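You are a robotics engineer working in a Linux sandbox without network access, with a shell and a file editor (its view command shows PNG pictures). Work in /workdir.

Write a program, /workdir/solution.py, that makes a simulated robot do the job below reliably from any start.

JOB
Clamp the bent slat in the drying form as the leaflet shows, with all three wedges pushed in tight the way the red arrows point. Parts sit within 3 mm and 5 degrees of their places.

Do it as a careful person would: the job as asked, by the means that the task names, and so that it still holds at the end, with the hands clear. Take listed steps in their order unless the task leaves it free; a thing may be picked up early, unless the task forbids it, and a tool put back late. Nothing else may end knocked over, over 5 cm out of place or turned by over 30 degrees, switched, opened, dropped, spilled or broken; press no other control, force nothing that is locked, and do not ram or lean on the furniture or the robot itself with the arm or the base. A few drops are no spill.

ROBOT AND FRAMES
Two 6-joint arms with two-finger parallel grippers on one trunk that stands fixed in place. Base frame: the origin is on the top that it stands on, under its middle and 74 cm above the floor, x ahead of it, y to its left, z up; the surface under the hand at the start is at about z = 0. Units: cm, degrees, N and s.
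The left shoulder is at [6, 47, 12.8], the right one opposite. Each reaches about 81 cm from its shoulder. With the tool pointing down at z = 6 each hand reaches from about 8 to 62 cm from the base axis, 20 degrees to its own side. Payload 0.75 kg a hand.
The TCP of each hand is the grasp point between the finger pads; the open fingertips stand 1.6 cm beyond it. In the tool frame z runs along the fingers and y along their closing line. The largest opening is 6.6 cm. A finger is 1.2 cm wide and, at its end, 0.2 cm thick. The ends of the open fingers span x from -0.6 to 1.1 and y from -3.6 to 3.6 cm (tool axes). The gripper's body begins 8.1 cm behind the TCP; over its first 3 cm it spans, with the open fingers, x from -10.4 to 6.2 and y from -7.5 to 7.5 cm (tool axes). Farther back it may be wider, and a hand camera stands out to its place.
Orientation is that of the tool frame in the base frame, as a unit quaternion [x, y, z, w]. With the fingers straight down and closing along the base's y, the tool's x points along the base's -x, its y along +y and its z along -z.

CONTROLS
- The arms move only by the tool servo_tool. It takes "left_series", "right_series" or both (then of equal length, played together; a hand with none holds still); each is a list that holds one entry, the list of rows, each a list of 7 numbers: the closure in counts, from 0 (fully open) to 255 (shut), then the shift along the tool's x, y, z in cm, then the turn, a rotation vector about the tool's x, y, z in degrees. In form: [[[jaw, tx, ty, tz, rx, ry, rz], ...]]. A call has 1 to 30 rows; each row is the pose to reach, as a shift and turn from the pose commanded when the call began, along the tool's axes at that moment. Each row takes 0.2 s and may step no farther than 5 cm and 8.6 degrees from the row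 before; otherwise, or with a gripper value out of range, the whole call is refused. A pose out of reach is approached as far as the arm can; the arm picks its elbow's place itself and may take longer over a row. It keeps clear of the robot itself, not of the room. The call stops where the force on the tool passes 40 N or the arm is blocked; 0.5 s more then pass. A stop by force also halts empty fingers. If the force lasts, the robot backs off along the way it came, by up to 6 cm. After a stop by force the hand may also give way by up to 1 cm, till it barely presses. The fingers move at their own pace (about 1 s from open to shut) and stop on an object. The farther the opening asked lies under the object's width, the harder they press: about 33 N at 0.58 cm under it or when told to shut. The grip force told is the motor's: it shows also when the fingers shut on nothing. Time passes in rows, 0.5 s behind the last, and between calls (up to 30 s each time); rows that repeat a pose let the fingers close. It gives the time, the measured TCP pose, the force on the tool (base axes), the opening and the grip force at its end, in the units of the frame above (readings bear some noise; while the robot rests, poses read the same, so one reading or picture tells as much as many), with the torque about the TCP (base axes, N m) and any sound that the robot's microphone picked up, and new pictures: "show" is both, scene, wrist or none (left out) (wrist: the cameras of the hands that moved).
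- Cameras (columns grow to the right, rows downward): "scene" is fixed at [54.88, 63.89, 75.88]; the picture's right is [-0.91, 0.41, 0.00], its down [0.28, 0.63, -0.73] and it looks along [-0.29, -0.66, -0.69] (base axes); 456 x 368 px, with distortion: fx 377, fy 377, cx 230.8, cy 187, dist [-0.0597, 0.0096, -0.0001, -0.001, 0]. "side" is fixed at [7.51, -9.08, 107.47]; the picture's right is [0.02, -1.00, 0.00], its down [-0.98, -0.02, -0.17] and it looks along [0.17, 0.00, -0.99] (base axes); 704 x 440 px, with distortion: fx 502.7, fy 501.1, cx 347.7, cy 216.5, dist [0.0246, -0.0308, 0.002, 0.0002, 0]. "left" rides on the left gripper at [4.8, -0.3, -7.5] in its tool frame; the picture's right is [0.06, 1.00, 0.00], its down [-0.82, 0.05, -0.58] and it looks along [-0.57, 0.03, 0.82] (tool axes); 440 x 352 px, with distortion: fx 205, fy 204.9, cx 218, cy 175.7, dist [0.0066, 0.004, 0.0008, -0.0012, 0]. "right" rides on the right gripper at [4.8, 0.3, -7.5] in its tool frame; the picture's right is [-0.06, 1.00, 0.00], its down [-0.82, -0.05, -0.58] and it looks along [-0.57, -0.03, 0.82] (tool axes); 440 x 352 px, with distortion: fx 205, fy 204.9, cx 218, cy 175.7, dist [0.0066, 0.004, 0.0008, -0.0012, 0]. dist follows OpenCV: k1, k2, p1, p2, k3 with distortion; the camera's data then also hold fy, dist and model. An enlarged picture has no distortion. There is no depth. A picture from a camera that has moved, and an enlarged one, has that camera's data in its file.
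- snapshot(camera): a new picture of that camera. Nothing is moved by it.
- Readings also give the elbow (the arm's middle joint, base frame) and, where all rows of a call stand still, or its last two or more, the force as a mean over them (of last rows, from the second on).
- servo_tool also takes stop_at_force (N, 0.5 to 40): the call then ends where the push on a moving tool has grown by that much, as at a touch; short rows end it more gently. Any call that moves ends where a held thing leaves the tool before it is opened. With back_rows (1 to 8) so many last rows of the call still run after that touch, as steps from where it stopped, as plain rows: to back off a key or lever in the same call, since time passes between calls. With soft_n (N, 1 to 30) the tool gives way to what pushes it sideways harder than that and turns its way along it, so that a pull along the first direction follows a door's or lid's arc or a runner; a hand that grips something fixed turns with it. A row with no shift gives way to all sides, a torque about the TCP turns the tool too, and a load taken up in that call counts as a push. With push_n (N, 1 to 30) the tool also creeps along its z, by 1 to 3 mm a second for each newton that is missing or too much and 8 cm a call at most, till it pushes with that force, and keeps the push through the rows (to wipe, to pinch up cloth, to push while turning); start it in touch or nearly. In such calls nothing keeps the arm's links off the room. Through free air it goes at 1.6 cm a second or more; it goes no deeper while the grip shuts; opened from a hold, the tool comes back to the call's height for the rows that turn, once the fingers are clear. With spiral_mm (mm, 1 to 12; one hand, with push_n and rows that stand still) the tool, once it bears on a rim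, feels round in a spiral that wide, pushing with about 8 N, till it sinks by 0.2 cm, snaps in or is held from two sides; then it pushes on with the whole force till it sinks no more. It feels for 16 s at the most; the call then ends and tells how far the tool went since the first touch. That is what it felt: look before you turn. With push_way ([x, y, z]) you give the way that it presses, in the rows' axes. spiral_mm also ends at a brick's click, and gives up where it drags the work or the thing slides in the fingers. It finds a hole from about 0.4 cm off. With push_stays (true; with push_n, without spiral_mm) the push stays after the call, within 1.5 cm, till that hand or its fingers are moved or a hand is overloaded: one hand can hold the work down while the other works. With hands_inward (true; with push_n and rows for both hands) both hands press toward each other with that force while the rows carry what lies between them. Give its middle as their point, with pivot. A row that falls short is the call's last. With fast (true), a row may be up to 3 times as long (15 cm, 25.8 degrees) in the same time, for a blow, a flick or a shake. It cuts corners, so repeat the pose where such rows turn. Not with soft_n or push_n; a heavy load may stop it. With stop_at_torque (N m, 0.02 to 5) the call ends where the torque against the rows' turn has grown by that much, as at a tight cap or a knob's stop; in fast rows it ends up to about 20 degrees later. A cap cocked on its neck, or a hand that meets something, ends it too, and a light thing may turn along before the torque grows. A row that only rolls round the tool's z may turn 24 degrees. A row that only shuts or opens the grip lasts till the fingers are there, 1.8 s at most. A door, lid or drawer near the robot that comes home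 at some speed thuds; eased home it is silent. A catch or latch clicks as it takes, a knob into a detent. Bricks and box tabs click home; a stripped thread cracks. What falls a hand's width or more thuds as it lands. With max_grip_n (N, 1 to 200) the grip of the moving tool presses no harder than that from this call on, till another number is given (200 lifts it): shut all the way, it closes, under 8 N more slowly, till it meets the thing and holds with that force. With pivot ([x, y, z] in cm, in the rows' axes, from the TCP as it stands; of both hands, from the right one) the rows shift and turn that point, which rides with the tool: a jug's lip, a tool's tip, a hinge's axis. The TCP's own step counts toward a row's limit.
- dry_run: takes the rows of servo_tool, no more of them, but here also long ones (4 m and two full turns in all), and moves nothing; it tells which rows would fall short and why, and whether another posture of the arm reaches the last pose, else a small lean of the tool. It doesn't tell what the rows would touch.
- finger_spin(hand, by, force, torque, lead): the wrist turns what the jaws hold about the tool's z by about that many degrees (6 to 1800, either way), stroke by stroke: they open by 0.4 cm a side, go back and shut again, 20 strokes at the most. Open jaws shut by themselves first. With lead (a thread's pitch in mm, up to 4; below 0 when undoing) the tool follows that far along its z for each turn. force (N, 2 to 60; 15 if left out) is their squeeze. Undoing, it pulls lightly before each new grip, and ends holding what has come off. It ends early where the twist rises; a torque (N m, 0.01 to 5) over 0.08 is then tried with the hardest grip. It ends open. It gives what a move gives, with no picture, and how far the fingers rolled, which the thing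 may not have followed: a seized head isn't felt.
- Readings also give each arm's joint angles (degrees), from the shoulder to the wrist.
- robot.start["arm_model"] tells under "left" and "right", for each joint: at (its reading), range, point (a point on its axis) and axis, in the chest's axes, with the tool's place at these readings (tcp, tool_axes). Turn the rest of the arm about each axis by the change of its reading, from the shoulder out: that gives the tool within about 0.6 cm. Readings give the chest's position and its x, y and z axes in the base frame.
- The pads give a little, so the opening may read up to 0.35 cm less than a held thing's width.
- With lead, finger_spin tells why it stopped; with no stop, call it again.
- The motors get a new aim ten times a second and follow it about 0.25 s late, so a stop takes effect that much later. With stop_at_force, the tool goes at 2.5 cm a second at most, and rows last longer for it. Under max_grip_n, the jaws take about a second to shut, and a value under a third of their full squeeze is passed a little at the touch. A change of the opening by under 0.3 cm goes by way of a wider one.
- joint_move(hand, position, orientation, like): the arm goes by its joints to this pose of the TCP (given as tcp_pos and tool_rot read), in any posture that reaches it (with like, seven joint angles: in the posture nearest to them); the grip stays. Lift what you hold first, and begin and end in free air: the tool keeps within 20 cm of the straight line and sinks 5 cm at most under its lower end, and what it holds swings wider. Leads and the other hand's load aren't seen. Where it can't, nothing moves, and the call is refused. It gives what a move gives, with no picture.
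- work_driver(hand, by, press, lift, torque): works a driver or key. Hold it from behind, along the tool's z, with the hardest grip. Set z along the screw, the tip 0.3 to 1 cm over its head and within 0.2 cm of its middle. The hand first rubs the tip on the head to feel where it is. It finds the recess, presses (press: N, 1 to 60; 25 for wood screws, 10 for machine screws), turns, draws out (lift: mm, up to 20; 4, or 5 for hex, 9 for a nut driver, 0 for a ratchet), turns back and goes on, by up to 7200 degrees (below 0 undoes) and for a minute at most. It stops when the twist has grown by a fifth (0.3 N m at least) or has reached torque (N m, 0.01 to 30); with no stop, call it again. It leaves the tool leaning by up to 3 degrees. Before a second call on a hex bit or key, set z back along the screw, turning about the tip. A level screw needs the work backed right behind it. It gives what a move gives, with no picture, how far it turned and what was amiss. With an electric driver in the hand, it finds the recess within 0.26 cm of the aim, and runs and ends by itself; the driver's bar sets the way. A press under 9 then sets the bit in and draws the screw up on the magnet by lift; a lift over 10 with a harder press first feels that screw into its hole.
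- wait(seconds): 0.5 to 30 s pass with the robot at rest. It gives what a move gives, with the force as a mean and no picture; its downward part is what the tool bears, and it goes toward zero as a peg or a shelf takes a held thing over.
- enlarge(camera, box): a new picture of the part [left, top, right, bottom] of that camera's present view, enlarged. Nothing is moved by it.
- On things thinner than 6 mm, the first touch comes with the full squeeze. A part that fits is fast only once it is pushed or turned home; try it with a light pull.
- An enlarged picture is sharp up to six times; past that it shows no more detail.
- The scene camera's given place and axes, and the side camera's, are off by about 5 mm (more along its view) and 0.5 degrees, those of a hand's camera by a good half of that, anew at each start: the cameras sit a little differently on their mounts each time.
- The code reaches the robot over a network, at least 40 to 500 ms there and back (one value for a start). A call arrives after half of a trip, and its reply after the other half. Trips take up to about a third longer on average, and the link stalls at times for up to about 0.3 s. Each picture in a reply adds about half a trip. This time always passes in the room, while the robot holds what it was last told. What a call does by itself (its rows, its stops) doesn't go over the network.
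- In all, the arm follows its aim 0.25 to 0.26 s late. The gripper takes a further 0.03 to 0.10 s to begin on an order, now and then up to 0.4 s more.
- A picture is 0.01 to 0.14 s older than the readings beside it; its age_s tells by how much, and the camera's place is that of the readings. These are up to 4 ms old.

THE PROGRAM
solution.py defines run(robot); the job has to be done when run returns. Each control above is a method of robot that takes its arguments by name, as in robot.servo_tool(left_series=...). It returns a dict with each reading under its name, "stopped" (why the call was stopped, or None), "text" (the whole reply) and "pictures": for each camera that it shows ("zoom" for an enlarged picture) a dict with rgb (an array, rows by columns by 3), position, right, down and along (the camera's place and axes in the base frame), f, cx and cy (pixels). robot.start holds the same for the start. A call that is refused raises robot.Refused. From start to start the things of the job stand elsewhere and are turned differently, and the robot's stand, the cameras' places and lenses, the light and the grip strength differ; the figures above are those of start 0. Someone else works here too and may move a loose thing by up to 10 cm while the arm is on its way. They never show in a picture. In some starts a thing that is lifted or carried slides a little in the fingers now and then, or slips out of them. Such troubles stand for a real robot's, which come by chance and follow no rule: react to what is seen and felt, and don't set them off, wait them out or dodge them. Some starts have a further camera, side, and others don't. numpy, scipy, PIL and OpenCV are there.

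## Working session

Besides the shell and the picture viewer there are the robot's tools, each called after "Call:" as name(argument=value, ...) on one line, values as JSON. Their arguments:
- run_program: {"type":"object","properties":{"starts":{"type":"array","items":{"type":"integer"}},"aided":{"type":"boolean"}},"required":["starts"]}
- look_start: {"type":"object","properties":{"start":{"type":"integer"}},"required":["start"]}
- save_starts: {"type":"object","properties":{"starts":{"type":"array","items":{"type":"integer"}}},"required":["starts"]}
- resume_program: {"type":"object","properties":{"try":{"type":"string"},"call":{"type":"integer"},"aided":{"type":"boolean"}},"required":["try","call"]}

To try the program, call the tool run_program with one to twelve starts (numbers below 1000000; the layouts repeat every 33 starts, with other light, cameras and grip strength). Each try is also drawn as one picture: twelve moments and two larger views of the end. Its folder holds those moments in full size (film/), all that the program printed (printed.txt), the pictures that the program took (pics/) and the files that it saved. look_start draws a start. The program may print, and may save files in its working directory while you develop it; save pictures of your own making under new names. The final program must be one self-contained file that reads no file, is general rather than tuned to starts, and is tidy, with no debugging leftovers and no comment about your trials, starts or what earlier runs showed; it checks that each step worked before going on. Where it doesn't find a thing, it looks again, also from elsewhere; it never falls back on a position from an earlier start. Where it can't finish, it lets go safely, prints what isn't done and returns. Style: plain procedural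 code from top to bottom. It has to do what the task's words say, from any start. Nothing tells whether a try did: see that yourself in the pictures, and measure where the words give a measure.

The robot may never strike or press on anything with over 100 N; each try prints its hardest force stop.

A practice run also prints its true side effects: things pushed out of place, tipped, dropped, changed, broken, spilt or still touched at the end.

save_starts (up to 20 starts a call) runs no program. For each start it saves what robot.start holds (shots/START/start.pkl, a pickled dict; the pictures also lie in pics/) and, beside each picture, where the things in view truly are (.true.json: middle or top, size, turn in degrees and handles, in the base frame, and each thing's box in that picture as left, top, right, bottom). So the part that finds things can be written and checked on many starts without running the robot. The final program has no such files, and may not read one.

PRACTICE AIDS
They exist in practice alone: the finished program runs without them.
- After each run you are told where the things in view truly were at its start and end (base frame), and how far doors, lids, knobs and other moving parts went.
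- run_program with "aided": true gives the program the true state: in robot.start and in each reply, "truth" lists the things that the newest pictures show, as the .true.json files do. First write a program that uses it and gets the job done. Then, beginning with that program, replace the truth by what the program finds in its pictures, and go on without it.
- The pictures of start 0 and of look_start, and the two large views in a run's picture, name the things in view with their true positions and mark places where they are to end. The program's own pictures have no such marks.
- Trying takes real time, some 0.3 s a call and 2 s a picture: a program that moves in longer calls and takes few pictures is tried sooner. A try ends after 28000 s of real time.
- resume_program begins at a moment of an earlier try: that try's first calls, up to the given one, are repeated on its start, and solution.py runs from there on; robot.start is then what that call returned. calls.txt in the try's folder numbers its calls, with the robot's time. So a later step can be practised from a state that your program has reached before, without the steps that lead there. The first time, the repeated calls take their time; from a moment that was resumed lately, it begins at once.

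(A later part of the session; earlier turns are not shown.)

```bash
cd /workdir && cat src/30_views.py && cat runs/052_start119/printed.txt
```

```text
# ---------------------------------------------------------------- pictures
# A view holds a picture's features (log brightness, red over green, green over blue) and where it was taken.
# Its drift is how far the arm, by its readings, takes the form to be from where the calibration has it.

def project(view, points):
    """Pixels of points given in the camera's frame."""
    return points[..., :2] / np.maximum(points[..., 2:], 0.3) * view["focal"] + view["centre"]


def sample(image, pixels, border=cv2.BORDER_CONSTANT):
    grid = pixels.astype(np.float32).reshape(-1, pixels.shape[-2], 2)
    parts = [cv2.remap(image, grid[k:k + 30000], None, cv2.INTER_LINEAR, borderMode=border)
             for k in range(0, len(grid), 30000)]
    return np.concatenate(parts).reshape(pixels.shape[:-1] + image.shape[2:])


def camera_pose(view, calibration=None):
    calibration = WORLD["calibration"] if calibration is None else calibration
    camera = view["camera"] @ twist(calibration[MOUNT[view["hand"]]])
    return inv(view["drift"]) @ correction(view["hand"], view["joints"], calibration) @ camera


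def tool_in_camera(view, calibration):
    return inv(view["camera"] @ twist(calibration[MOUNT[view["hand"]]])) @ view["tool"]


def finger_mask(view):
    """Where the hand's own fingers hide the scene."""
    mask = np.zeros(view["features"].shape[:2], np.uint8)
    half, seen_from = view["opening"] / 2, tool_in_camera(view, WORLD["calibration"])
    tip = [[x, half + y, FINGERTIP[2]] for x in (-0.12, 0.86) for y in (0, 0.15)]
    knee = [[-1.9, half + 0.45, -3.4], [-2.8, half + 2.3, -3.4], [1.9, half + 0.45, -3.4], [1.9, half + 2.3, -3.4]]
    root = [[x, half + y, z] for x, z in ((-2.8, -7.5), (2.3, -3.2), (2.3, -5.6)) for y in (0.45, 2.6)]
    for side, corners in itertools.product((1, -1), (tip + knee, knee + root)):
        pixels = project(view, apply(seen_from, np.array(corners) * [1, side, 1]))
        cv2.fillConvexPoly(mask, cv2.convexHull(np.int32(pixels)), 255)
    size = 2 * int(view["focal"][0] * 0.012 + 2) + 1
    return cv2.dilate(mask, np.ones((size, size), np.uint8))


def make_view(hand, picture, reply):
    rgb, focal = picture["rgb"], np.array([picture["f"], picture.get("fy", picture["f"])])
    matrix = np.array([[focal[0], 0, picture["cx"]], [0, focal[1], picture["cy"]], [0, 0, 1]])
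    maps = cv2.initUndistortRectifyMap(matrix, np.array(picture.get("dist", np.zeros(5)), float), None, matrix,
                                       rgb.shape[1::-1], cv2.CV_32FC1)
    rgb = cv2.remap(rgb.astype(np.float32), *maps, cv2.INTER_LINEAR, borderMode=cv2.BORDER_REPLICATE)
    log = np.log(cv2.GaussianBlur(rgb, (0, 0), 0.7) + 6)
    axes = Rotation.from_matrix(np.c_[picture["right"], picture["down"], picture["along"]]).as_matrix()
    view = {"hand": hand, "focal": focal, "centre": matrix[:2, 2], "camera": pose(axes, picture["position"]),
            "tool": read_pose(hand, reply), "joints": inverse(hand, read_pose(hand, reply)),
            "opening": reply[hand + "_grip_width"], "drift": np.eye(4), "glare": rgb[..., 0] > 246,
            "features": np.dstack([log.mean(2), log[..., 0] - log[..., 1], log[..., 1] - log[..., 2]])}
    view["mask"] = finger_mask(view)
    return view


def look(hand):
    return make_view(hand, WORLD["robot"].snapshot(camera=hand)["pictures"][hand], WORLD["reply"])


def look_closely(view, points):
    """An enlarged view around points of the base frame, or None where they are out of the picture."""
    size = np.array(view["mask"].shape[::-1])
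    pixels = np.clip(project(view, apply(inv(camera_pose(view)), points)), 0, size - 1)
    half = size / 2 * np.clip((np.ptp(pixels, axis=0) / size).max() * 1.5, 0.2, 1)
    if np.ptp(pixels, axis=0).min() < 2 or half[0] > 0.42 * size[0]:
        return None
    middle = np.clip((pixels.min(0) + pixels.max(0)) / 2, half, size - half)
    box = [int(value) for value in np.r_[middle - half, middle + half]]
    picture = WORLD["robot"].enlarge(camera=view["hand"], box=box)["pictures"]["zoom"]
    return {**make_view(view["hand"], picture, WORLD["reply"]), "drift": view["drift"]}


# ---------------------------------------------------------------- fitting a shape's edges

def visible_edges(view, placed, edges, kind, others):
    """Those edges of a shape at a pose in the camera's frame that the view should show."""
    eye = inv(placed)[:3, 3]
    towards = unit(eye - edges[:, :3])
    first, second = (towards * edges[:, 6:9]).sum(1), (towards * edges[:, 9:]).sum(1)
    sharp = (edges[:, 6:9] * edges[:, 9:]).sum(1) < 0.7
    edges = edges[np.where(sharp, np.maximum(first, second) > 0.1, first * second < 0)]
    points = apply(placed, edges[:, :3])
    pixels = project(view, points)
    keep = (points[:, 2] > 2) & ((pixels > 4) & (pixels < np.array(view["mask"].shape[::-1]) - 5)).all(1)
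    if kind and keep.any():
        keep &= sample(view["mask"], pixels) == 0
        scene = [{"kind": other["kind"], "pose": inv(camera_pose(view)) @ other["pose"]} for other in others]
        for thing in [{"kind": kind, "pose": placed}] + scene:
            keep &= first_hit(thing, np.zeros(3), points) > 1 - 0.3 / norm(points, axis=1)
    return edges[keep]


def match_edges(view, placed, edges, reach):
    """Seeks across each edge, up to reach pixels, for the nearest strong step in the picture."""
    points = apply(placed, edges[:, :3])
    pixels = project(view, points)
    along = unit(project(view, apply(placed, edges[:, :3] + 0.05 * edges[:, 3:6])) - pixels)
    across = along[:, ::-1] * [1, -1]
    offsets = np.arange(-reach - 2.5, reach + 2.6, 0.5)
    line = pixels[:, None] + across[:, None] * offsets[:, None]
    profile = sum(sample(view["features"], line + along[:, None] * k, cv2.BORDER_REPLICATE) for k in (-1.5, 0, 1.5)) / 3
    step = norm(gaussian_filter1d(profile, 1.6, axis=1, order=1) * [2, 4, 4], axis=2)[:, 4:-4]
    offsets = offsets[4:-4]
    peak = (step[:, 1:-1] >= step[:, :-2]) & (step[:, 1:-1] > step[:, 2:])
    merit = peak * np.minimum(step[:, 1:-1], 0.12) * np.exp(-(offsets[1:-1] / reach) ** 2)
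    rows, best = np.arange(len(edges)), merit.argmax(1)
    before, at, after = step[rows, best], step[rows, best + 1], step[rows, best + 2]
    found = offsets[best + 1] + 0.25 * np.clip((before - after) / np.minimum(before - 2 * at + after, -1e-9), -1, 1)
    return {"points": edges[:, :3], "across": across, "at": (pixels * across).sum(1) + found,
            "trust": np.clip(at * peak[rows, best] / 0.06, 0, 1),
            "noise": np.hypot(0.45, 0.035 * view["focal"][0] / points[:, 2])}


def fit_edges(views, kind, edges, place, prior, covariance, reach, others=(), guess=None):
    """Fits numbers to the edges in the views; place(numbers, view) is the shape's pose in that camera's frame.

    The search narrows from reach (cm). Gives the numbers, their covariance, the share of the visible edges that
    were found where the fit puts them, and the number of those.
    """
    numbers, information = np.array(prior if guess is None else guess, float), inv(covariance)
    for narrowing in (1, 0.7, 0.45, 0.3, 0.15, 0, 0):
        matches = []
        for view in views:
            placed = place(numbers, view)
            shown = visible_edges(view, placed, edges, kind, others)
            if len(shown):
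                scale = view["focal"][0] / np.median(apply(placed, shown[:, :3])[:, 2])
                pixels = 2.0 + scale * max(0.08, reach * narrowing)
                matches.append((view, match_edges(view, placed, shown, round(pixels)), pixels))
        if not matches:
            return np.array(prior, float), covariance, 0.0, 0

        def misses(trial):
            return np.concatenate([(project(view, apply(place(trial, view), match["points"])) * match["across"]).sum(1)
                                   - match["at"] for view, match, _ in matches])

        trust, noise = (np.concatenate([match[key] for _, match, _ in matches]) for key in ("trust", "noise"))
        soft = np.concatenate([np.full(len(match["at"]), 0.25 * pixels) for _, match, pixels in matches])
        miss = misses(numbers)
        slope = np.array([misses(numbers + nudge) - miss for nudge in 1e-3 * np.eye(len(numbers))]).T * 1e3
        change = np.zeros(len(numbers))
        for _ in range(6):
            weight = trust / (1 + ((miss + slope @ change) / soft) ** 2) / noise ** 2 / 4
            total = slope.T @ (slope * weight[:, None]) + information
            change = -np.linalg.solve(total, slope.T @ (weight * miss) + information @ (numbers - prior))
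        numbers = numbers + change
    good = (abs(miss + slope @ change) < 1.8 * noise) & (trust > 0.3)
    return numbers, inv(total), good.mean(), int(good.sum())


# ---------------------------------------------------------------- calibration on the fingers and the form

def recalibrate(view, kind, edges, place, slack, reach, others=(), guess=None):
    """Fits the calibration, and six numbers for what it doesn't explain in this one view."""
    count = len(WORLD["calibration"])
    covariance = np.diag(np.r_[np.zeros(count), slack] ** 2)
    covariance[:count, :count] = WORLD["covariance"]
    prior = np.r_[WORLD["calibration"], np.zeros(6)]
    guess = prior if guess is None else np.r_[guess, np.zeros(6)]
    numbers, covariance, share, found = fit_edges(
        [view], kind, edges, lambda trial, _: twist(trial[count:]) @ place(trial[:count]),
        prior, covariance, reach, others, guess)
    return numbers[:count], covariance[:count, :count], share, found


def calibrate_on_fingers(view):
    """The fingertips show how the camera truly sits on its hand."""
    edges = []
    for side in (1, -1):
        near, far = (np.array([x, side * (view["opening"] / 2 - 0.01), 1.526]) for x in (0.86, -0.115))
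        for start, way in ((near, far - near), (far, 3 * np.array([-0.357, side * 0.098, -1])),
                           (near + [0, side * 0.15, 0], 2.5 * np.array([0.204, side * 0.425, -1]))):
            edges += [[*(start + way * share), *unit(way), 0, 0, -1, 0, 0, 1] for share in np.linspace(0.1, 0.9, 11)]
    numbers, covariance, share, _ = recalibrate(view, None, np.array(edges), lambda trial: tool_in_camera(view, trial),
                                                [0.05, 0.05, 0.06, 0.01, 0.01, 0.01], 0.5)
    if share > 0.7:
        WORLD["calibration"], WORLD["covariance"] = numbers, covariance
        view["mask"] = finger_mask(view)
    return share > 0.7


def form_guesses(view, around, spread, turn):
    """Poses of the form that put red specks at its arrows and dark ones at its holes, the likeliest first."""
    size = np.ones((int(view["focal"][0] / 10) | 1,) * 2, np.uint8)
    red = cv2.morphologyEx(view["features"][..., 1] - view["features"][..., 2], cv2.MORPH_TOPHAT, size) / 0.5
    dark = cv2.morphologyEx(view["features"][..., 0], cv2.MORPH_BLACKHAT, size) / 0.7
    red, dark = (cv2.GaussianBlur(cv2.dilate(np.minimum(speck, 1) * (view["mask"] == 0), np.ones((5, 5))), (0, 0), 2)
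                 for speck in (red, dark))
    arrows = [apply(station_frame(angle, 36.66, BOARD_TOP), [-3.1, 0, 0]) for angle in STATIONS]
    marks = np.r_[arrows, np.c_[HOLES, np.full(3, BOARD_TOP)]]
    steps = np.arange(-spread, spread + 0.1, 0.4)
    shifts = np.array([[x, y, 0] for x in steps for y in steps]) + around[:3]
    rated, to_camera = [], inv(camera_pose(view))
    for yaw in around[3] + np.arange(-turn, turn + 0.1, 2.0):
        pixels = project(view, apply(to_camera, shifts[:, None] + marks @ rot_z(yaw).T))
        merit = sample(red, pixels[:, :3]).sum(1) + 0.6 * sample(dark, pixels[:, 3:]).sum(1)
        rated += [(merit[k], np.r_[shifts[k], yaw]) for k in np.argsort(-merit)[:40]]
    guesses = []
    for _, guess in sorted(rated, key=lambda entry: -entry[0]):
        if len(guesses) < 4 and all(norm((guess - other) * [1, 1, 1, 0.2]) > 2 for other in guesses):
            guesses.append(guess)
    return guesses


def calibrate_on_form(view, search=False):
    """Lets the form in a view improve the calibration; tells whether it was recognised."""
    guesses = [None]
    if search:
        around, spread, turn = (WORLD["calibration"][:4], 6, 10) if WORLD["form_found"] else ([30, -5, 0, 0], 24, 50)
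        guesses = [np.r_[guess, WORLD["calibration"][4:]]
                   for guess in form_guesses(view, np.array(around), spread, turn)]

    def place(trial):
        return inv(camera_pose(view, trial)) @ form_pose(trial)

    edges, slack, reach = SHAPES["form"]["edges"], [0.04, 0.04, 0.04, 0.1, 0.1, 0.1], 1.5 if search else 0.35
    fits = [recalibrate(view, "form", edges, place, slack, reach, WORLD["things"], guess) for guess in guesses]
    numbers, covariance, share, found = max(fits, key=lambda fit: fit[2] * fit[3] ** 0.5)
    recognised = share > 0.66 and found > (110 if search else 40)
    if recognised:
        WORLD.update(calibration=numbers, covariance=covariance, form_found=True)
    return recognised


def look_from(hand, tool):
    """A view from a pose, or None where the arm can't go there."""
    if joint_margin(hand, tool) < 0 or clearance(hand, tool, FULL_OPENING) < 2:
        return None
    try:
        travel(hand, tool)
    except Trouble as trouble:
        print("a look is taken from another place than meant:", trouble)
    return look(hand)


def calibrate(hand):
    """Finds the form with this hand's camera and looks at it from several sides; gives the views."""
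    side = np.sign(SHOULDER[hand][1])
    views, fingers_seen, good = [], False, 0
    for x, y in ((24, 10), (18, 12), (30, 16), (24, 2), (14, 18)):
        view = look_from(hand, pose(pointing_down(0), (x, side * y - 4, 28)))
        if view:
            views.append(view)
            fingers_seen = fingers_seen or calibrate_on_fingers(view)
            if calibrate_on_form(view, search=True):
                break
    else:
        raise Trouble(f"the {hand} camera doesn't find the form")
    for x, y, z, yaw, tilt in ((-5, 6, 20, 75, 0), (-6, 3, 17, -35, 0), (-12, 8, 18, 20, -15), (-6, 14, 23, 90, -20),
                               (-7, 10, 22, 0, -5), (-8, 13, 19, 45, -25)):
        view = good < 3 and look_from(hand, form_pose() @ pose(pointing_down(-side * yaw, tilt), (x, side * y, z)))
        if view:
            views.append(view)
            fingers_seen = fingers_seen or calibrate_on_fingers(view)
            good += calibrate_on_form(view) or calibrate_on_form(view, search=True)
    if good < 2:
        raise Trouble(f"the {hand} arm can't be calibrated on the form")
    return views
trouble: need at least one array to concatenate
the slat is clamped
```

```bash
cd /workdir && cat src/40_finding.py
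```

```text
# ---------------------------------------------------------------- finding the parts
# Each material's looks against the table: share, then mean and spread of brightness, saturation and redness.

COLOURS = {
    "table": [(0.88, 0.01, 0, 0, 0.12, 0.04, 0.02), (0.07, -0.25, -0.25, -0.01, 0.7, 0.13, 0.03),
              (0.05, -0.5, 0.05, 0, 0.4, 0.07, 0.03)],
    "form": [(0.6, 0.28, -0.09, -0.06, 0.19, 0.04, 0.02), (0.25, 0.51, -0.1, -0.11, 0.24, 0.09, 0.03),
             (0.15, -0.52, 0.19, -0.06, 0.5, 0.19, 0.13)],
    "wedge": [(0.37, -0.3, 0.57, 0.23, 0.35, 0.13, 0.045), (0.35, 0.23, 0.33, 0.21, 0.15, 0.09, 0.035),
              (0.13, 0.3, 0.05, 0.1, 0.3, 0.14, 0.04), (0.15, -1.35, 0.82, 0.22, 0.45, 0.17, 0.06)],
    "overexposed wedge": [(0.6, 0.2, 0.1, 0.04, 0.18, 0.17, 0.05)],
    "dog": [(0.5, -0.58, 0.49, 0.05, 0.25, 0.1, 0.035), (0.25, -0.25, 0.2, 0.08, 0.25, 0.13, 0.035),
            (0.25, -1.17, 0.55, 0.04, 0.38, 0.14, 0.05)],
    "slat": [(0.38, -0.85, 0.93, -0.28, 0.26, 0.1, 0.05), (0.38, 0.24, 0.3, -0.22, 0.15, 0.17, 0.06),
             (0.24, -0.47, 0.67, -0.2, 0.28, 0.12, 0.07)],
    "block": [(0.52, 0.49, -0.23, -0.07, 0.14, 0.1, 0.05), (0.18, -0.64, 0.36, -0.14, 0.2, 0.09, 0.03),
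              (0.17, -0.28, 0.15, -0.11, 0.18, 0.08, 0.025), (0.13, 0.15, -0.07, -0.07, 0.17, 0.07, 0.03)],
    "stand": [(0.6, 0.55, 0.06, -0.15, 0.16, 0.09, 0.04), (0.34, -0.07, 0.2, -0.15, 0.25, 0.09, 0.05),
              (0.06, -0.84, 0.61, -0.25, 0.25, 0.15, 0.1)],
}
BANDS = ("slat", "block")
NEEDED = {"stand": 1, "slat": 1, "block": 1, "wedge": 3, "dog": 3}

# The ways in which a part can rest: its axes, how usual that is, and by how many degrees its tilt is open.
RESTS = {
    "stand": [(np.eye(3), 1, 0.3)],
    "slat": [(np.eye(3), 1, 0.3), (rot_y(90), 0.8, 0.6), (rot_y(-90), 0.8, 0.6)],
    "block": [(np.eye(3), 1, 0.3), (rot_y(90), 0.8, 0.6), (rot_y(-90), 0.8, 0.6)],
    "wedge": [(np.eye(3), 1, 0.3), (rot_y(WEDGE_ANGLE) @ rot_x(90), 0.85, 1), (rot_y(-90), 0.8, 1)],
    "dog": [(np.eye(3), 1, 0.3), (rot_y(90), 1, 1.5), (rot_y(180), 0.85, 0.3), (rot_y(35), 0.88, 8),
            (rot_y(62), 0.88, 8), (rot_y(118), 0.8, 8)],
}
# A part that has fallen against something may lean any way.
LEANINGS = {kind: [(rot_x(pitch) @ rot_y(roll), 1, 4) for pitch in (-9, 9) for roll in (-90, -55, -20, 20, 55, 90)]
            for kind in BANDS}
LEANINGS["wedge"] = [(rot_y(pitch) @ rot_x(roll), 1, 8) for pitch in (-40, 0, 40) for roll in (-60, -25, 25, 60)]
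ANCHORS = {
    "stand": [[x, 0, 0] for x in (-6, -3, 0, 3, 6)],
    "slat": np.c_[arc(30.6, 30.6, 24, 12), np.zeros(13)],
    "block": np.c_[arc(32.2, 32.2, 24, 12), np.zeros(13)],
    "wedge": [[x, 0, 0] for x in (-2, -0.7, 0.7, 2)],
    "dog": [[0, 0, z] for z in (-2.4, -0.8, 0.8, 2.4)],
}


def pixel_rays(view, step):
    """The camera's place, and rays of unit depth through the middles of squares of pixels."""
    rows, columns = (np.arange(size // step) * step + (step - 1) / 2 for size in view["mask"].shape)
    flat = (np.dstack(np.meshgrid(columns, rows)) - view["centre"]) / view["focal"]
    camera = camera_pose(view)
    return camera[:3, 3], np.dstack([flat, np.ones(flat.shape[:2])]) @ camera[:3, :3].T


def depth_map(view, things, step):
    """Depth of the given things for each square of pixels; zero where the fingers hide the scene."""
    eye, rays = pixel_rays(view, step)
    depth = np.min([first_hit(thing, eye, rays.reshape(-1, 3)) for thing in things], axis=0).reshape(rays.shape[:2])
    hidden = view["mask"][step // 2::step, step // 2::step][:len(depth), :depth.shape[1]] > 0
    return np.where(hidden, 0, np.minimum(depth, 500))


def fixtures():
    return [thing for thing in obstacles() if thing["kind"] in ("form", "leaflet")]


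def against_table(view):
    """Features less those of the table nearby, which takes out the light's colour and its fall-off."""
    eye, rays = pixel_rays(view, 8)
    spots = eye - rays * eye[2] / np.minimum(rays[..., 2:], -1e-3)
    table = (depth_map(view, fixtures(), 8) == 500) & (abs(spots[..., :2] - [28, 0]) < [32, 58]).all(2)
    coarse = view["features"][4::8, 4::8][:len(rays), :rays.shape[1]]
    samples = WORLD["table_colours"][view["hand"]]
    if table.mean() > 0.15 or not samples:
        samples.append(np.median(coarse[table], axis=0))
    usual = np.median(samples, axis=0)
    weight = np.float32(table * np.exp(-norm((coarse - usual) / [1.0, 0.09, 0.09], axis=2) ** 2))[..., None]
    sums = cv2.GaussianBlur(np.dstack([coarse * weight, weight]), (0, 0), view["focal"][0] / 50)
    local = np.float32((sums[..., :3] + 0.003 * usual) / (sums[..., 3:] + 0.003))
    return view["features"] - cv2.resize(local, view["mask"].shape[::-1])


def likeness(view):
    """For each kind of part, how much each pixel looks like it (from -1 to 1), and the fixtures' depth."""
    if "likeness" not in view:
        light, red, yellow = np.moveaxis(against_table(view), 2, 0)
        colour = (light, red + yellow, red - yellow)
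        density = {name: sum(share / np.prod(numbers[3:]) * np.exp(-0.5 * sum(
            ((channel - mean) / spread) ** 2 for channel, mean, spread in zip(colour, numbers[:3], numbers[3:])))
            for share, *numbers in swatches).astype(np.float32) for name, swatches in COLOURS.items()}
        density["wedge"] += view["glare"] * density["overexposed wedge"]
        depths = [np.float32(depth_map(view, things, 3)) for things in (fixtures()[:1], fixtures())]
        form, view["depth"] = (cv2.resize(depth, light.shape[::-1], interpolation=cv2.INTER_NEAREST)
                               for depth in depths)
        behind = np.where(form < 500, density["form"], density["table"]) + np.where(view["depth"] < form, 60, 0.5)
        parts = sum(density[kind] for kind in NEEDED)
        rivals = {kind: behind + 0.15 * (parts - density[kind]) for kind in NEEDED}
        view["likeness"] = {kind: np.float32((density[kind] - rivals[kind]) / (density[kind] + rivals[kind] + 2))
                            for kind in NEEDED}
        view["likeness"]["block"][(form < 500) & (view["likeness"]["block"] < 0)] *= 0.1
    return view["likeness"]


def evidence(views, kind, known, around, radius):
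    """Per view: the camera, and a picture of likeness and free depth from which the known parts are taken out."""
    layers = []
    for view in views:
        to_camera = inv(camera_pose(view))
        spot = apply(to_camera, around)
        slant = (np.array(view["mask"].shape[::-1]) / 2 + 10) / view["focal"]
        if (abs(spot[:2]) - slant * spot[2] < radius * np.hypot(1, slant)).all():
            layer = np.dstack([likeness(view)[kind], view["depth"]])
            for thing in known:
                blank_out(layer, view, to_camera, thing)
            layers.append((view, to_camera, layer))
    return layers


def blank_out(layer, view, to_camera, thing):
    for outline, bottom, top in SHAPES[thing["kind"]]["solids"]:
        pieces = [outline[[k, k + 1, -k - 2, -k - 1]] for k in range(len(outline) // 2 - 1)]
        for piece in pieces if thing["kind"] in BANDS else [outline]:
            points = apply(to_camera @ thing["pose"], [[*corner, z] for corner in piece for z in (bottom, top)])
            if points[:, 2].min() > 1:
                hull = cv2.convexHull(np.int32(np.round(project(view, points))))
                cv2.fillConvexPoly(layer, hull, (-0.3, 500))
                cv2.polylines(layer, [hull], True, (-0.3, 500), 3)


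def rate_poses(layers, kind, poses, thinning=1):
    """For each pose, the likeness summed over the part's outline in all views, and the area seen."""
    skin = SHAPES[kind]["skin"][::thinning].astype(np.float32)
    merit, area = np.zeros(len(poses)), np.zeros(len(poses))
    for view, to_camera, layer in layers:
        placed = np.float32(to_camera @ poses)
        axes = placed[:, :3, :3].transpose(0, 2, 1)
        points = skin[:, :3] @ axes + placed[:, None, :3, 3]
        facing = np.maximum(-np.einsum("nmk,nmk->nm", skin[:, 3:6] @ axes, points), 0) / norm(points, axis=2)
        found = sample(layer, project(view, points))
        weight = facing * skin[:, 6] * thinning * (found[..., 1] > points[..., 2] - 0.5) * (points[..., 2] > 2)
        merit, area = merit + (weight * found[..., 0]).sum(1), area + weight.sum(1)
    return merit, area


def support_height(points):
    x, y, _ = np.moveaxis(apply(inv(form_pose()), points), -1, 0)
    former = (np.hypot(x - ARC_CENTRE, y) < 29.7) & (abs(y) < 13.3) & (x < 8)
    return WORLD["calibration"][2] + np.where(former, 6.0, np.where((abs(x) < 8.6) & (abs(y) < 17.6), BOARD_TOP, 0))


def set_down(kind, poses):
    """The poses, lowered or raised till the part rests on the table or the form."""
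    edges = SHAPES[kind]["edges"]
    points = edges[::len(edges) // 120 + 1, :3] @ poses[:, :3, :3].transpose(0, 2, 1) + poses[:, None, :3, 3]
    poses = poses.copy()
    poses[:, 2, 3] += (support_height(points) - points[..., 2]).max(1)
    return poses


def likely_spots(layers, around, radius, count):
    """Places over which the views agree best that there is something of the right colour."""
    xs, ys = (np.arange(max(middle - radius, low), min(middle + radius, high), 0.6)
              for middle, low, high in zip(around, (-8, -72), (70, 60)))
    grid = np.dstack([*np.meshgrid(xs, ys), np.zeros((len(ys), len(xs)))])
    grid[..., 2] = support_height(grid)
    merit = []
    for height in (1.2, 2.6, 4.4):
        total, seen = 0, 0.7
        for view, to_camera, layer in layers:
            points = apply(to_camera, grid + [0, 0, height])
            found = sample(layer, project(view, points))
            visible = (found[..., 1] > points[..., 2]) & (points[..., 2] > 2)
            total, seen = total + visible * found[..., 0], seen + visible
        merit.append(total / seen)
    merit = np.tensordot([1, 0.5, 0.3], np.maximum(np.minimum.accumulate(merit) + 0.3, 0), 1)
    merit = cv2.GaussianBlur(merit, (0, 0), 1.2) - 1.3 * cv2.GaussianBlur(merit, (0, 0), 6)
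    spots = []
    while len(spots) < count and merit.max() > 0.05:
        spots.append(grid.reshape(-1, 3)[merit.argmax()])
        merit[norm(grid - spots[-1], axis=2) < 3.5] = 0
    return spots


def along_arc(angle, radius=31.4):
    """Slides a slat or block along its own curve."""
    return shift(radius, 0, 0) @ pose(rot_z(angle)) @ shift(-radius, 0, 0)


def best_rest(layers, kind, spot, rests):
    """The resting pose near a spot that explains the views best."""
    random, results = np.random.default_rng(0), []
    for axes, usual, loose in rests:
        turns = [rot_z(yaw) @ axes for yaw in range(0, 360, 12 if kind in BANDS else 20)]
        poses = set_down(kind, np.array([pose(turn, spot - turn @ anchor) for turn in turns
                                         for anchor in ANCHORS[kind]]))
        merit, _ = rate_poses(layers, kind, poses, 3)
        if results and merit.max() < 0.25 * max(result[0] for result in results):
            continue
        poses, leaning = poses[np.argsort(-merit)[:8]], loose > 3
        spread = [0.5, 0.5, 0, 0, 0, 3] if kind in BANDS else [1, 1, 0, 0, 0, 15]
        spread += leaning * np.array([0, 0, 0.5, 1.8 * loose, 1.8 * loose, 0])
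        for size in np.repeat((0.9, 0.6, 0.35, 0.2), 3 if leaning else 1):
            tried = [pose(rot_vec(step[3:]) @ parent[:3, :3], parent[:3, 3] + step[:3])
                     for step, parent in zip(random.normal(size=(56, 6)) * size * spread, itertools.cycle(poses))]
            if kind in BANDS:
                tried = [placed @ along_arc(6 * size * random.normal()) for placed in tried]
            tried = np.r_[poses, tried]
            poses = set_down(kind, tried)
            if leaning:
                poses[:, 2, 3] = np.maximum(poses[:, 2, 3], tried[:, 2, 3])
            merit, area = rate_poses(layers, kind, poses)
            order = np.argsort(-merit)[:5]
            poses = poses[order]
        results.append((merit[order[0]] * usual, area[order[0]], poses[0], loose))
    merit, area, found, loose = max(results, key=lambda result: result[0])
    return {"kind": kind, "pose": found, "loose": loose, "merit": merit, "area": area}


def measure(views, thing, spread, reach):
    """A thing's pose fitted to its edges, and the share of them found; spread is by the base's axes."""
    start = thing["pose"]

    def moved(numbers):
        return pose(rot_vec(numbers[3:]) @ start[:3, :3], start[:3, 3] + numbers[:3])

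    cameras = {id(view): inv(camera_pose(view)) for view in views}
    others = [other for other in obstacles([thing]) if other["kind"] != thing["kind"] or
              norm(other["pose"][:3, 3] - start[:3, 3]) > 2]
    numbers, _, share, found = fit_edges(views, thing["kind"], SHAPES[thing["kind"]]["edges"],
                                         lambda trial, view: cameras[id(view)] @ moved(trial), np.zeros(6),
                                         np.diag(np.square(spread)), reach, others)
    return moved(numbers), share * min(1, found / 20)


def views_showing(views, spot, count):
    """The views that show a spot from nearest, those that have it out of the picture or behind a finger last."""
    def rank(view):
        seen = apply(inv(camera_pose(view)), [spot])
        return norm(seen) + 15 * (sample(255 - view["mask"], project(view, seen))[0] < 255)

    return sorted(views, key=rank)[:count]


def examine(views, kind, spot, known, rests):
    """The part of a kind that best fits the views at a spot, either way round, with a trust from 0 to 1."""
    size = np.ptp(SHAPES[kind]["edges"][:, :3], axis=0).max()
    layers = evidence(views, kind, known, spot, size)
    thing = best_rest(layers, kind, spot, rests)
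    clarity = thing["merit"] / (thing["area"] + 0.4 * size ** 1.5)
    if clarity < 0.1:
        return {**thing, "trust": 0}
    nearest = views_showing([view for view, _, _ in layers], spot, 5)
    starts = [thing["pose"]]
    if kind == "wedge" or kind in ("dog", "slat") and abs(thing["pose"][2, 2]) < 0.2:
        starts.append(pose(rot_z(180) @ thing["pose"][:3, :3], thing["pose"][:3, 3]))
    if kind in BANDS:
        starts += [thing["pose"] @ along_arc(angle) for angle in (-1.6, 1.6)]
    if kind == "dog" and abs(thing["pose"][2, 2]) > 0.99:
        starts.append(thing["pose"] @ pose(rot_y(180)))
    spread = [0.4, 0.4, 0.4 if thing["loose"] > 3 else 0.1, thing["loose"], thing["loose"], 5]
    fits = [measure(nearest, {"kind": kind, "pose": start}, spread, 0.5) for start in starts]
    merits, _ = rate_poses(layers, kind, np.array([fit[0] for fit in fits]))
    scores = [share + merit / thing["merit"] + 0.04 * found[2, 2] for (found, share), merit in zip(fits, merits)]
    found, share = fits[np.argmax(scores)]
    return {"kind": kind, "pose": found, "loose": thing["loose"], "trust": clarity ** 0.5 * share}


def edge_strength(views, grid):
    """For twelve directions, how clearly the views show an edge that runs that way at each point of a level grid."""
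    total, seen = 0, 0.5
    for view in views:
        pixels = project(view, apply(inv(camera_pose(view)), grid))
        clear = sample(cv2.erode(255 - view["mask"], np.ones((7, 7), np.uint8), borderValue=0), pixels) == 255
        down, along = np.gradient(sample(view["features"], pixels) * np.float32([1, 2, 2]), axis=(0, 1))
        steps = np.array([norm(down * np.cos(angle) - along * np.sin(angle), axis=2)
                          for angle in np.radians(range(0, 180, 15))])
        total, seen = total + clear * np.clip((steps - 2 * np.roll(steps, 6, 0)) / 0.04, 0, 1), seen + clear
    return np.float32([cv2.GaussianBlur(layer, (0, 0), 0.8) for layer in total / seen])


def block_on_board(views, known):
    """The block standing on the board, whose colour it shares: found by the outline of its top alone."""
    views = views_showing(views, form_pose()[:3, 3], 5)
    cell, xs, ys = 0.2, np.arange(-130, 130), np.arange(-175, 175)
    heights, others = np.full((len(ys), len(xs)), BOARD_TOP + BLOCK_HEIGHT), fixtures() + known
    grid = apply(form_pose(), np.dstack([*np.meshgrid(xs * cell, ys * cell), heights]))
    taken = np.min([distance_to(thing, grid.reshape(-1, 3) - [0, 0, 1.5], 0.1) for thing in others], axis=0) < -0.25
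    strength = edge_strength(views, grid) - taken.reshape(grid.shape[:2])
    outline = prism_edges(band_outline(BLOCK_RADII, 1), None, 0, 0.8)
    guesses = []
    for yaw in range(0, 360, 2):
        corners = np.int32(np.round(outline[:, :3] @ rot_z(yaw).T / cell))[:, :2] + 80
        ways = np.int32(np.round((bearing(outline[:, 3:5].T) + yaw) / 15)) % 12
        merit = sum(strength[way, y:y + len(ys) - 160, x:x + len(xs) - 160] for way, (x, y) in zip(ways, corners))
        row, column = np.unravel_index(merit.argmax(), merit.shape)
        middle = grid[row + 80, column + 80] - [0, 0, BLOCK_HEIGHT / 2]
        guesses.append((merit.max(), pose(rot_z(yaw + WORLD["calibration"][3]), middle)))
    fits = [measure(views, {"kind": "block", "pose": placed}, [0.4, 0.4, 0.1, 0.4, 0.4, 2], 0.5)
            for _, placed in sorted(guesses, key=lambda guess: -guess[0])[:8]]
    fits = [(found, share * all(distance_to(thing, apply(found, ANCHORS["block"])).min() > 0.3 for thing in others))
            for found, share in fits]
    found, share = max(fits, key=lambda fit: fit[1])
    return {"kind": "block", "pose": found, "loose": 0.4, "trust": 2.5 * (share - 0.6)}


def at_station(views, kind, station):
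    """A dog or wedge at its station, where its neighbours hide much of its colour: found by its edges alone."""
    seat = form_pose() @ place_of(kind, station)
    views = views_showing(views, seat[:3, 3], 3)
    fits = [measure(views, {"kind": kind, "pose": seat @ shift(-short, 0, 0)}, [0.3, 0.3, 0.1, 0.5, 0.5, 2], 0.45)
            for short in ((0, 0.8, 1.6) if kind == "wedge" else (0,))]
    found, share = max(fits, key=lambda fit: fit[1])
    return {"kind": kind, "pose": found, "loose": 0.6, "trust": 2.5 * (share - 0.6)}


def search(views, kind, count, around=(30, -5, 0), radius=75, known=(), leaning=False):
    """Up to count parts of a kind that the views show within a radius, the surest first."""
    known, found = [thing for thing in known if thing["kind"] in NEEDED], []
    if kind == "block" and distance_to(fixtures()[0], np.array([around]), radius)[0] < radius:
        found = [thing for thing in [block_on_board(views, known)] if thing["trust"] > 0.3]
    for station in range(3) if kind in ("dog", "wedge") else ():
        seat = form_pose() @ place_of(kind, station)
        if not occupant(kind, station, known) and norm(seat[:2, 3] - around[:2]) < radius:
            found += [thing for thing in [at_station(views, kind, station)] if thing["trust"] > 0.15]
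    layers = evidence(views, kind, known, around, radius)
    for spot in likely_spots(layers, around, radius, 2 * count + 4) if layers else ():
        if all(distance_to(thing, spot[None] + [0, 0, 1.2])[0] > 1.5 for thing in found if thing["trust"] > 0.4):
            others = known + [other for other in found if other["trust"] > 0.4]
            thing = examine(views, kind, spot, others, RESTS[kind])
            if leaning and kind in LEANINGS and 0 < thing["trust"] < 0.62:
                leant = max((examine(views, kind, spot, others, [rest]) for rest in LEANINGS[kind]),
                            key=lambda fit: fit["trust"])
                thing = leant if leant["trust"] > 1.15 * thing["trust"] else thing
            twins = [other for other in found if norm(other["pose"][:3, 3] - thing["pose"][:3, 3]) < 2.2]
            if thing["trust"] > max([0.15] + [twin["trust"] for twin in twins]):
                found = [other for other in found if not any(other is twin for twin in twins)] + [thing]
        if sum(thing["trust"] > 0.55 for thing in found) >= count:
            break
    return sorted(found, key=lambda thing: -thing["trust"])[:count]


def find_leaflet(views):
    """The leaflet's easel behind the form: where the sheet's pale rim stands out most."""
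    skin = SHAPES["leaflet"]["skin"]
    inner, outer = skin[skin[:, 6] > 0, :3], skin[skin[:, 6] < 0, :3]
    pale = [np.dstack([cv2.GaussianBlur(view["features"] @ np.float32([1, -1, -1]), (0, 0), 1.5),
                       np.float32(view["mask"] == 0)]) for view in views]
    best = np.array([17, 0, 0])
    for spans, steps in (((12, 20, 15), (1.0, 1.3, 3)), ((1, 2, 3), (0.25, 0.4, 0.75))):
        offsets = [np.arange(-span, span + 0.01, step) for span, step in zip(spans, steps)]
        tried = best + np.array(list(itertools.product(*offsets)))
        poses = np.array([form_pose() @ pose(rot_z(yaw) @ rot_x(90), (x, y, 0)) for x, y, yaw in tried])
        merit = np.zeros(len(poses))
        for view, image in zip(views, pale):
            placed = np.float32(inv(camera_pose(view)) @ poses)
            axes, origins = placed[:, :3, :3].transpose(0, 2, 1), placed[:, None, :3, 3]
            a, b = (sample(image, project(view, np.float32(rim) @ axes + origins)) for rim in (inner, outer))
            merit += (np.clip(a[..., 0] - b[..., 0], -0.3, 0.6) * (a[..., 1] * b[..., 1] > 0.99)).sum(1)
        best = tried[merit.argmax()]
    return {"kind": "leaflet", "pose": poses[merit.argmax()]}
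```

```bash
cd /workdir && cat src/90_run.py
```

```text
# ---------------------------------------------------------------- the job
# Places are given in the form's frame. A station is one hole with its arrow, dog and wedge.
# A wedge has taken up the play when its middle is abreast of its dog; driven on, it only levers the dog out.

STEPS = [("slat", None), ("block", None)] + [(kind, station) for kind in ("dog", "wedge") for station in range(3)]
SET_DOWN_GAP = {"slat": 4.3, "block": 3.1}
TIGHT = -0.08


def place_of(kind, station):
    if kind == "slat":
        return shift(ARC_CENTRE - np.mean(SLAT_RADII), 0, BOARD_TOP + SLAT_HEIGHT / 2)
    if kind == "block":
        return shift(ARC_CENTRE - np.mean(BLOCK_RADII), 0, BOARD_TOP + BLOCK_HEIGHT / 2)
    if kind == "dog":
        return shift(*HOLES[station], BOARD_TOP - PIN_LENGTH + DOG_LENGTH / 2)
    return wedge_place(station, 0, 0)


def wedge_place(station, short, gap):
    """A wedge with one face along the block, that far short of tight and that far off the block."""
    face = station_frame(STATIONS[station], BLOCK_RADII[1] + gap, BOARD_TOP + WEDGE_HEIGHT / 2)
    return face @ shift(0.22 - short, 0.875, 0) @ pose(rot_z(-WEDGE_ANGLE))


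def arrow_direction(station):
    return (form_pose() @ station_frame(STATIONS[station], 0))[:3, 0]


def misplacement(thing, station):
    """A part's shift and turn from its place, in that place's axes."""
    local = inv(form_pose() @ place_of(thing["kind"], station)) @ thing["pose"]
    error = min((untwist(local @ twin) for twin in SYMMETRIES[thing["kind"]]), key=lambda error: norm(error[3:]))
    return error * [1, 1, 1, 1, 1, thing["kind"] != "dog"]


def near_place(thing, station):
    """Whether a part is in its place or only wants a push to get there."""
    x, y, z, *tilt, yaw = misplacement(thing, station)
    if thing["kind"] == "dog":
        return np.hypot(x, y) < 0.4 and -0.9 < z < 0.35 and norm(tilt) < 4.5
    if thing["kind"] == "wedge":
        return -4 < x < 1.2 and abs(y) < 0.7 and abs(z) < 0.5 and norm(tilt) < 7 and abs(yaw) < 12
    return -SET_DOWN_GAP[thing["kind"]] - 1.2 < x < 0.5 and abs(y) < min(0.6 - 0.4 * x, 0.95) and abs(z) < 0.5 \
        and norm(tilt) < 4 and abs(yaw) < 7


def occupant(kind, station, among=None):
    among = WORLD["things"] if among is None else among
    return next((thing for thing in among if thing["kind"] == kind and near_place(thing, station)), None)


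def look_on_form(things, unlike=(), facing=None):
    """Measures parts against the form, the first of which has to be seen; gives the view."""
    kind, corners = things[0]["kind"], np.vstack([corners_of(thing) for thing in things])
    view = look_at(corners, 25 if kind in BANDS else 20, unlike, things, facing)
    align_on_form(view)
    views = with_close_up(view, *things)
    for thing in things:
        thing["loose"] = {"dog": 1.5, "wedge": 0.6}.get(thing["kind"], 0.4)
        thing["seen"] = lies_as_known(views, thing, 0.7, 0.3 if kind == "dog" else 0.06)
    return view


def inspect(thing, station):
    """Looks at a part on the form, if need be from a second side, and gives its misplacement."""
    view = look_on_form([thing])
    if not thing["seen"] or not near_place(thing, station):
        look_on_form([thing], [view["tool"]])
    if not thing["seen"] or not near_place(thing, station):
        thing["lost"] = True
        raise Trouble(f"the {thing['kind']} isn't seen at its place")
    return misplacement(thing, station)


def loose_parts(kind):
    """The parts of a kind that are still to be placed; where some lie on the form, only those."""
    loose = [thing for thing in WORLD["things"]
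             if thing["kind"] == kind and not any(near_place(thing, k) for k in range(3))]
    return [thing for thing in loose if support_height(thing["pose"][:3, 3]) > 1] or loose


def fetch(kind, goal):
    """Picks up the handiest loose part of a kind with a grip that suits the goal; gives hand and goal for that grip."""
    for _ in range(10):
        if not loose_parts(kind):
            raise Trouble(f"no {kind} is found")
        plans = [(plan_carry(thing, goal, False), thing) for thing in loose_parts(kind)]
        if min(plan["cost"] for plan, _ in plans) > 14:
            plans = [(plan_carry(thing, goal), thing) for thing in loose_parts(kind)]
        plan, thing = min(plans, key=lambda entry: entry[0]["cost"])
        if plan["cost"] == np.inf:
            shove_clear(thing)
        elif pick_up(thing, plan):
            if plan["final"]:
                return plan["hand"], plan["to"]
            put_down(plan["hand"], plan["to"])
    raise Trouble(f"the {kind} can't be picked up")


def bring_band(kind):
    """Stands the slat or the block on the board, a little before its place."""
    return put_down(*fetch(kind, form_pose() @ shift(-SET_DOWN_GAP[kind], 0, 0) @ place_of(kind, None)))


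def bring_dog(station):
    """Leads a dog's pin into its hole, feeling round where it meets the rim, and lets it drop home."""
    hand, goal = fetch("dog", form_pose() @ place_of("dog", station))
    drift = carry_over(hand, goal, PIN_LENGTH + 3.5)
    move(hand, above(tool_for(hand, drift @ goal), PIN_LENGTH + 2.0))
    for attempt, (x, y) in enumerate(((0, 0), (0, 0), (0.3, 0), (0, 0.3), (-0.3, 0), (0, -0.3))):
        drift = align_on_form(measure_in_hand(hand), drift)
        aim = shift(x, y, 0) @ drift @ goal
        for height in (1.4, 0.9, 0.5):
            lower(hand, above(aim, PIN_LENGTH + height), 0.12 if attempt else np.inf, (0, 0, -DOG_LENGTH / 2), 0.4)
        if sinks_to(hand, above(aim, 0.7), 0, 0.6):
            measure_in_hand(hand)
            if (WORLD["held"][hand]["pose"] - aim)[2, 3] < PIN_LENGTH - 0.4:
                return let_go(hand, goal)
    raise Trouble("the dog's pin doesn't go into its hole")


def bring_wedge(station):
    """Lowers a wedge beside its dog and slides its thin end in between dog and block."""
    place = form_pose() @ wedge_place(station, 1.7, 0.19)
    hand, goal = fetch("wedge", place)
    entry, thin_end = form_pose() @ wedge_place(station, 4.1, 0.42) @ inv(place) @ goal, (3.2, 0, 0)
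    drift = carry_over(hand, entry, 4.5)
    lower(hand, above(drift @ entry, 3.5), 0.1, thin_end)
    touch_down(hand, above(drift @ entry, 0.35), 0)
    lower(hand, above(drift @ entry, 0.35), 0.12, thin_end)
    lower(hand, above(drift @ goal, 0.25), np.inf, step=0.6)
    touch_down(hand, drift @ goal, 0.1)
    return let_go(hand, goal)


def seat_band(thing):
    """Pushes the slat or the block home against what is behind it; tells whether it had to."""
    point = [-np.ptp(SLAT_RADII if thing["kind"] == "slat" else BLOCK_RADII) / 2, 0,
             1.3 - (SLAT_HEIGHT if thing["kind"] == "slat" else BLOCK_HEIGHT) / 2]
    covered = occupant("block", None) if thing["kind"] == "slat" else any(occupant("wedge", k) for k in range(3))
    home, doubted = form_pose() @ place_of(thing["kind"], None), False
    for rounds in range(5):
        error = inspect(thing, None)
        if error[0] > (-0.4 if occupant("dog", 1) else -0.2):
            thing["pose"] = home
        if covered or thing["pose"] is home:
            return rounds > 0
        spot, direction = apply(thing["pose"], point), form_pose()[:3, 0]
        stance = plan_push(thing, spot, direction, -error[0], nearest_hands(spot))
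        doubted = not doubted and not still_there(thing, stance)
        if not doubted:
            push(thing, stance, direction, 0, 0.3 - error[0])
            thing["pose"] = home
    raise Trouble(f"the {thing['kind']} doesn't go home")


def wedge_excess(wedge, station):
    """How far a wedge stands past tight, measured against its dog from two sides."""
    dog, poses, offsets = occupant("dog", station), [], []
    while dog and len(poses) < 4 and (len(offsets) < 2 or len(offsets) < 3 and np.ptp(offsets) > 0.06):
        poses.append(look_on_form([wedge, dog], poses, bearing(arrow_direction(station)) - 90)["tool"])
        if wedge["seen"] and dog["seen"]:
            foot = apply(dog["pose"], [0, 0, PIN_LENGTH - DOG_LENGTH / 2])
            offsets.append((wedge["pose"][:3, 3] - foot) @ arrow_direction(station))
    if not offsets or not near_place(wedge, station):
        wedge["lost"] = True
        raise Trouble("the wedge can't be measured against its dog")
    return np.median(offsets) - TIGHT


def seat_wedge(wedge, station):
    """Pushes a wedge along its arrow till it is tight, or eases it back from too far; tells whether it had to.

    The first push stops short. Later ones keep its stance and add what the pictures show to be missing.
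    """
    way = 0
    for pushes in range(7):
        excess = wedge_excess(wedge, station)
        if abs(excess) < (0.05 if 0 < pushes < 4 else 0.075):
            return pushes > 0
        direction, length = -np.sign(excess) * arrow_direction(station), abs(excess)
        if way != np.sign(excess):
            spot = apply(wedge["pose"], [np.sign(excess) * 3.2, 0, -0.2])
            stance = plan_push(wedge, spot, direction, length, nearest_hands(spot))
            way, went, length = np.sign(excess), 0, length - 0.3
        went = push(wedge, stance, direction, went, went + length)
    raise Trouble("the wedge doesn't come to be tight")


def see_to(kind, station):
    """Does one step of the leaflet or finds it done; tells whether anything had to be moved."""
    thing = occupant(kind, station)
    fresh = thing is None
    if fresh:
        thing = bring_band(kind) if kind in BANDS else bring_dog(station) if kind == "dog" else bring_wedge(station)
    if kind == "dog":
        thing["pose"] = form_pose() @ place_of(kind, station)
        inspect(thing, station)
        return fresh
    return (seat_band(thing) if kind in BANDS else seat_wedge(thing, station)) or fresh


def recover():
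    """Frees the hands after a trouble and finds the parts whose whereabouts are in doubt."""
    for hand in SHOULDER:
        if hand in WORLD["held"]:
            empty_hand(hand)["lost"] = True
        withdraw(hand)
        WORLD["arms"][hand]["in_step"] = False
    for thing in list(WORLD["things"]):
        if thing.get("lost") and any(thing is other for other in WORLD["things"]):
            find_again(thing)


def begin(robot):
    WORLD.clear()
    arms = {hand: {"command": read_pose(hand, robot.start), "bias": np.zeros(6), "jaw": FULL_OPENING, "in_step": False}
            for hand in SHOULDER}
    WORLD.update(robot=robot, reply=robot.start, arms=arms, things=[], held={}, shunned=[],
                 form_found=False, wall=np.inf, table_colours={hand: [] for hand in SHOULDER},
                 calibration=np.r_[30.0, -5.0, np.zeros(26)], covariance=np.diag(CALIBRATION_SPREAD ** 2))
    WORLD["first_views"] = {hand: make_view(hand, robot.start["pictures"][hand], robot.start) for hand in SHOULDER}


def get_bearings():
    """Calibrates both arms on the form, and finds the leaflet and the parts."""
    views, WORLD["things"] = [], []
    for hand in ("right", "left"):
        take_over(hand)
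        views += calibrate(hand)[:1]
        views += survey(hand)
        if hand == "right":
            WORLD["things"].append(find_leaflet(views))
            WORLD["wall"] = apply(WORLD["things"][0]["pose"], [LEAFLET_DEPTH + 2, 0, 0])[0]
        for view in views:
            if view["hand"] == hand:
                calibrate_on_form(view)
    take_stock(views)


def clear_away():
    """Lets go of what is still held and parks both arms."""
    for hand in sorted(SHOULDER, key=lambda hand: hand not in WORLD["held"]):
        try:
            if hand in WORLD["held"]:
                empty_hand(hand)
            withdraw(hand)
            park(hand)
        except Exception as trouble:
            print(f"the {hand} arm isn't parked:", trouble)


def run(robot):
    """Goes through the leaflet's steps till one whole pass finds every part in its place."""
    begin(robot)
    oriented, left_to_do, troubles = False, list(STEPS), []
    for _ in range(14):
        try:
            recover()
            if not oriented:
                get_bearings()
                oriented = True
            elif set(missing_kinds()) - {"stand"}:
                take_stock(survey("right") + survey("left"))
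            left_to_do, moved = list(STEPS), False
            for step in STEPS:
                moved |= see_to(*step)
                left_to_do.remove(step)
            if not moved:
                break
        except Exception as trouble:
            print("trouble:", trouble)
            troubles.append((str(trouble), len(left_to_do)))
            if troubles.count(troubles[-1]) > 3:
                break
    clear_away()
    if left_to_do:
        names = [kind if station is None else f"{kind} {station + 1}" for kind, station in left_to_do]
        print("not done:", ", ".join(names))
    else:
        print("the slat is clamped")
```

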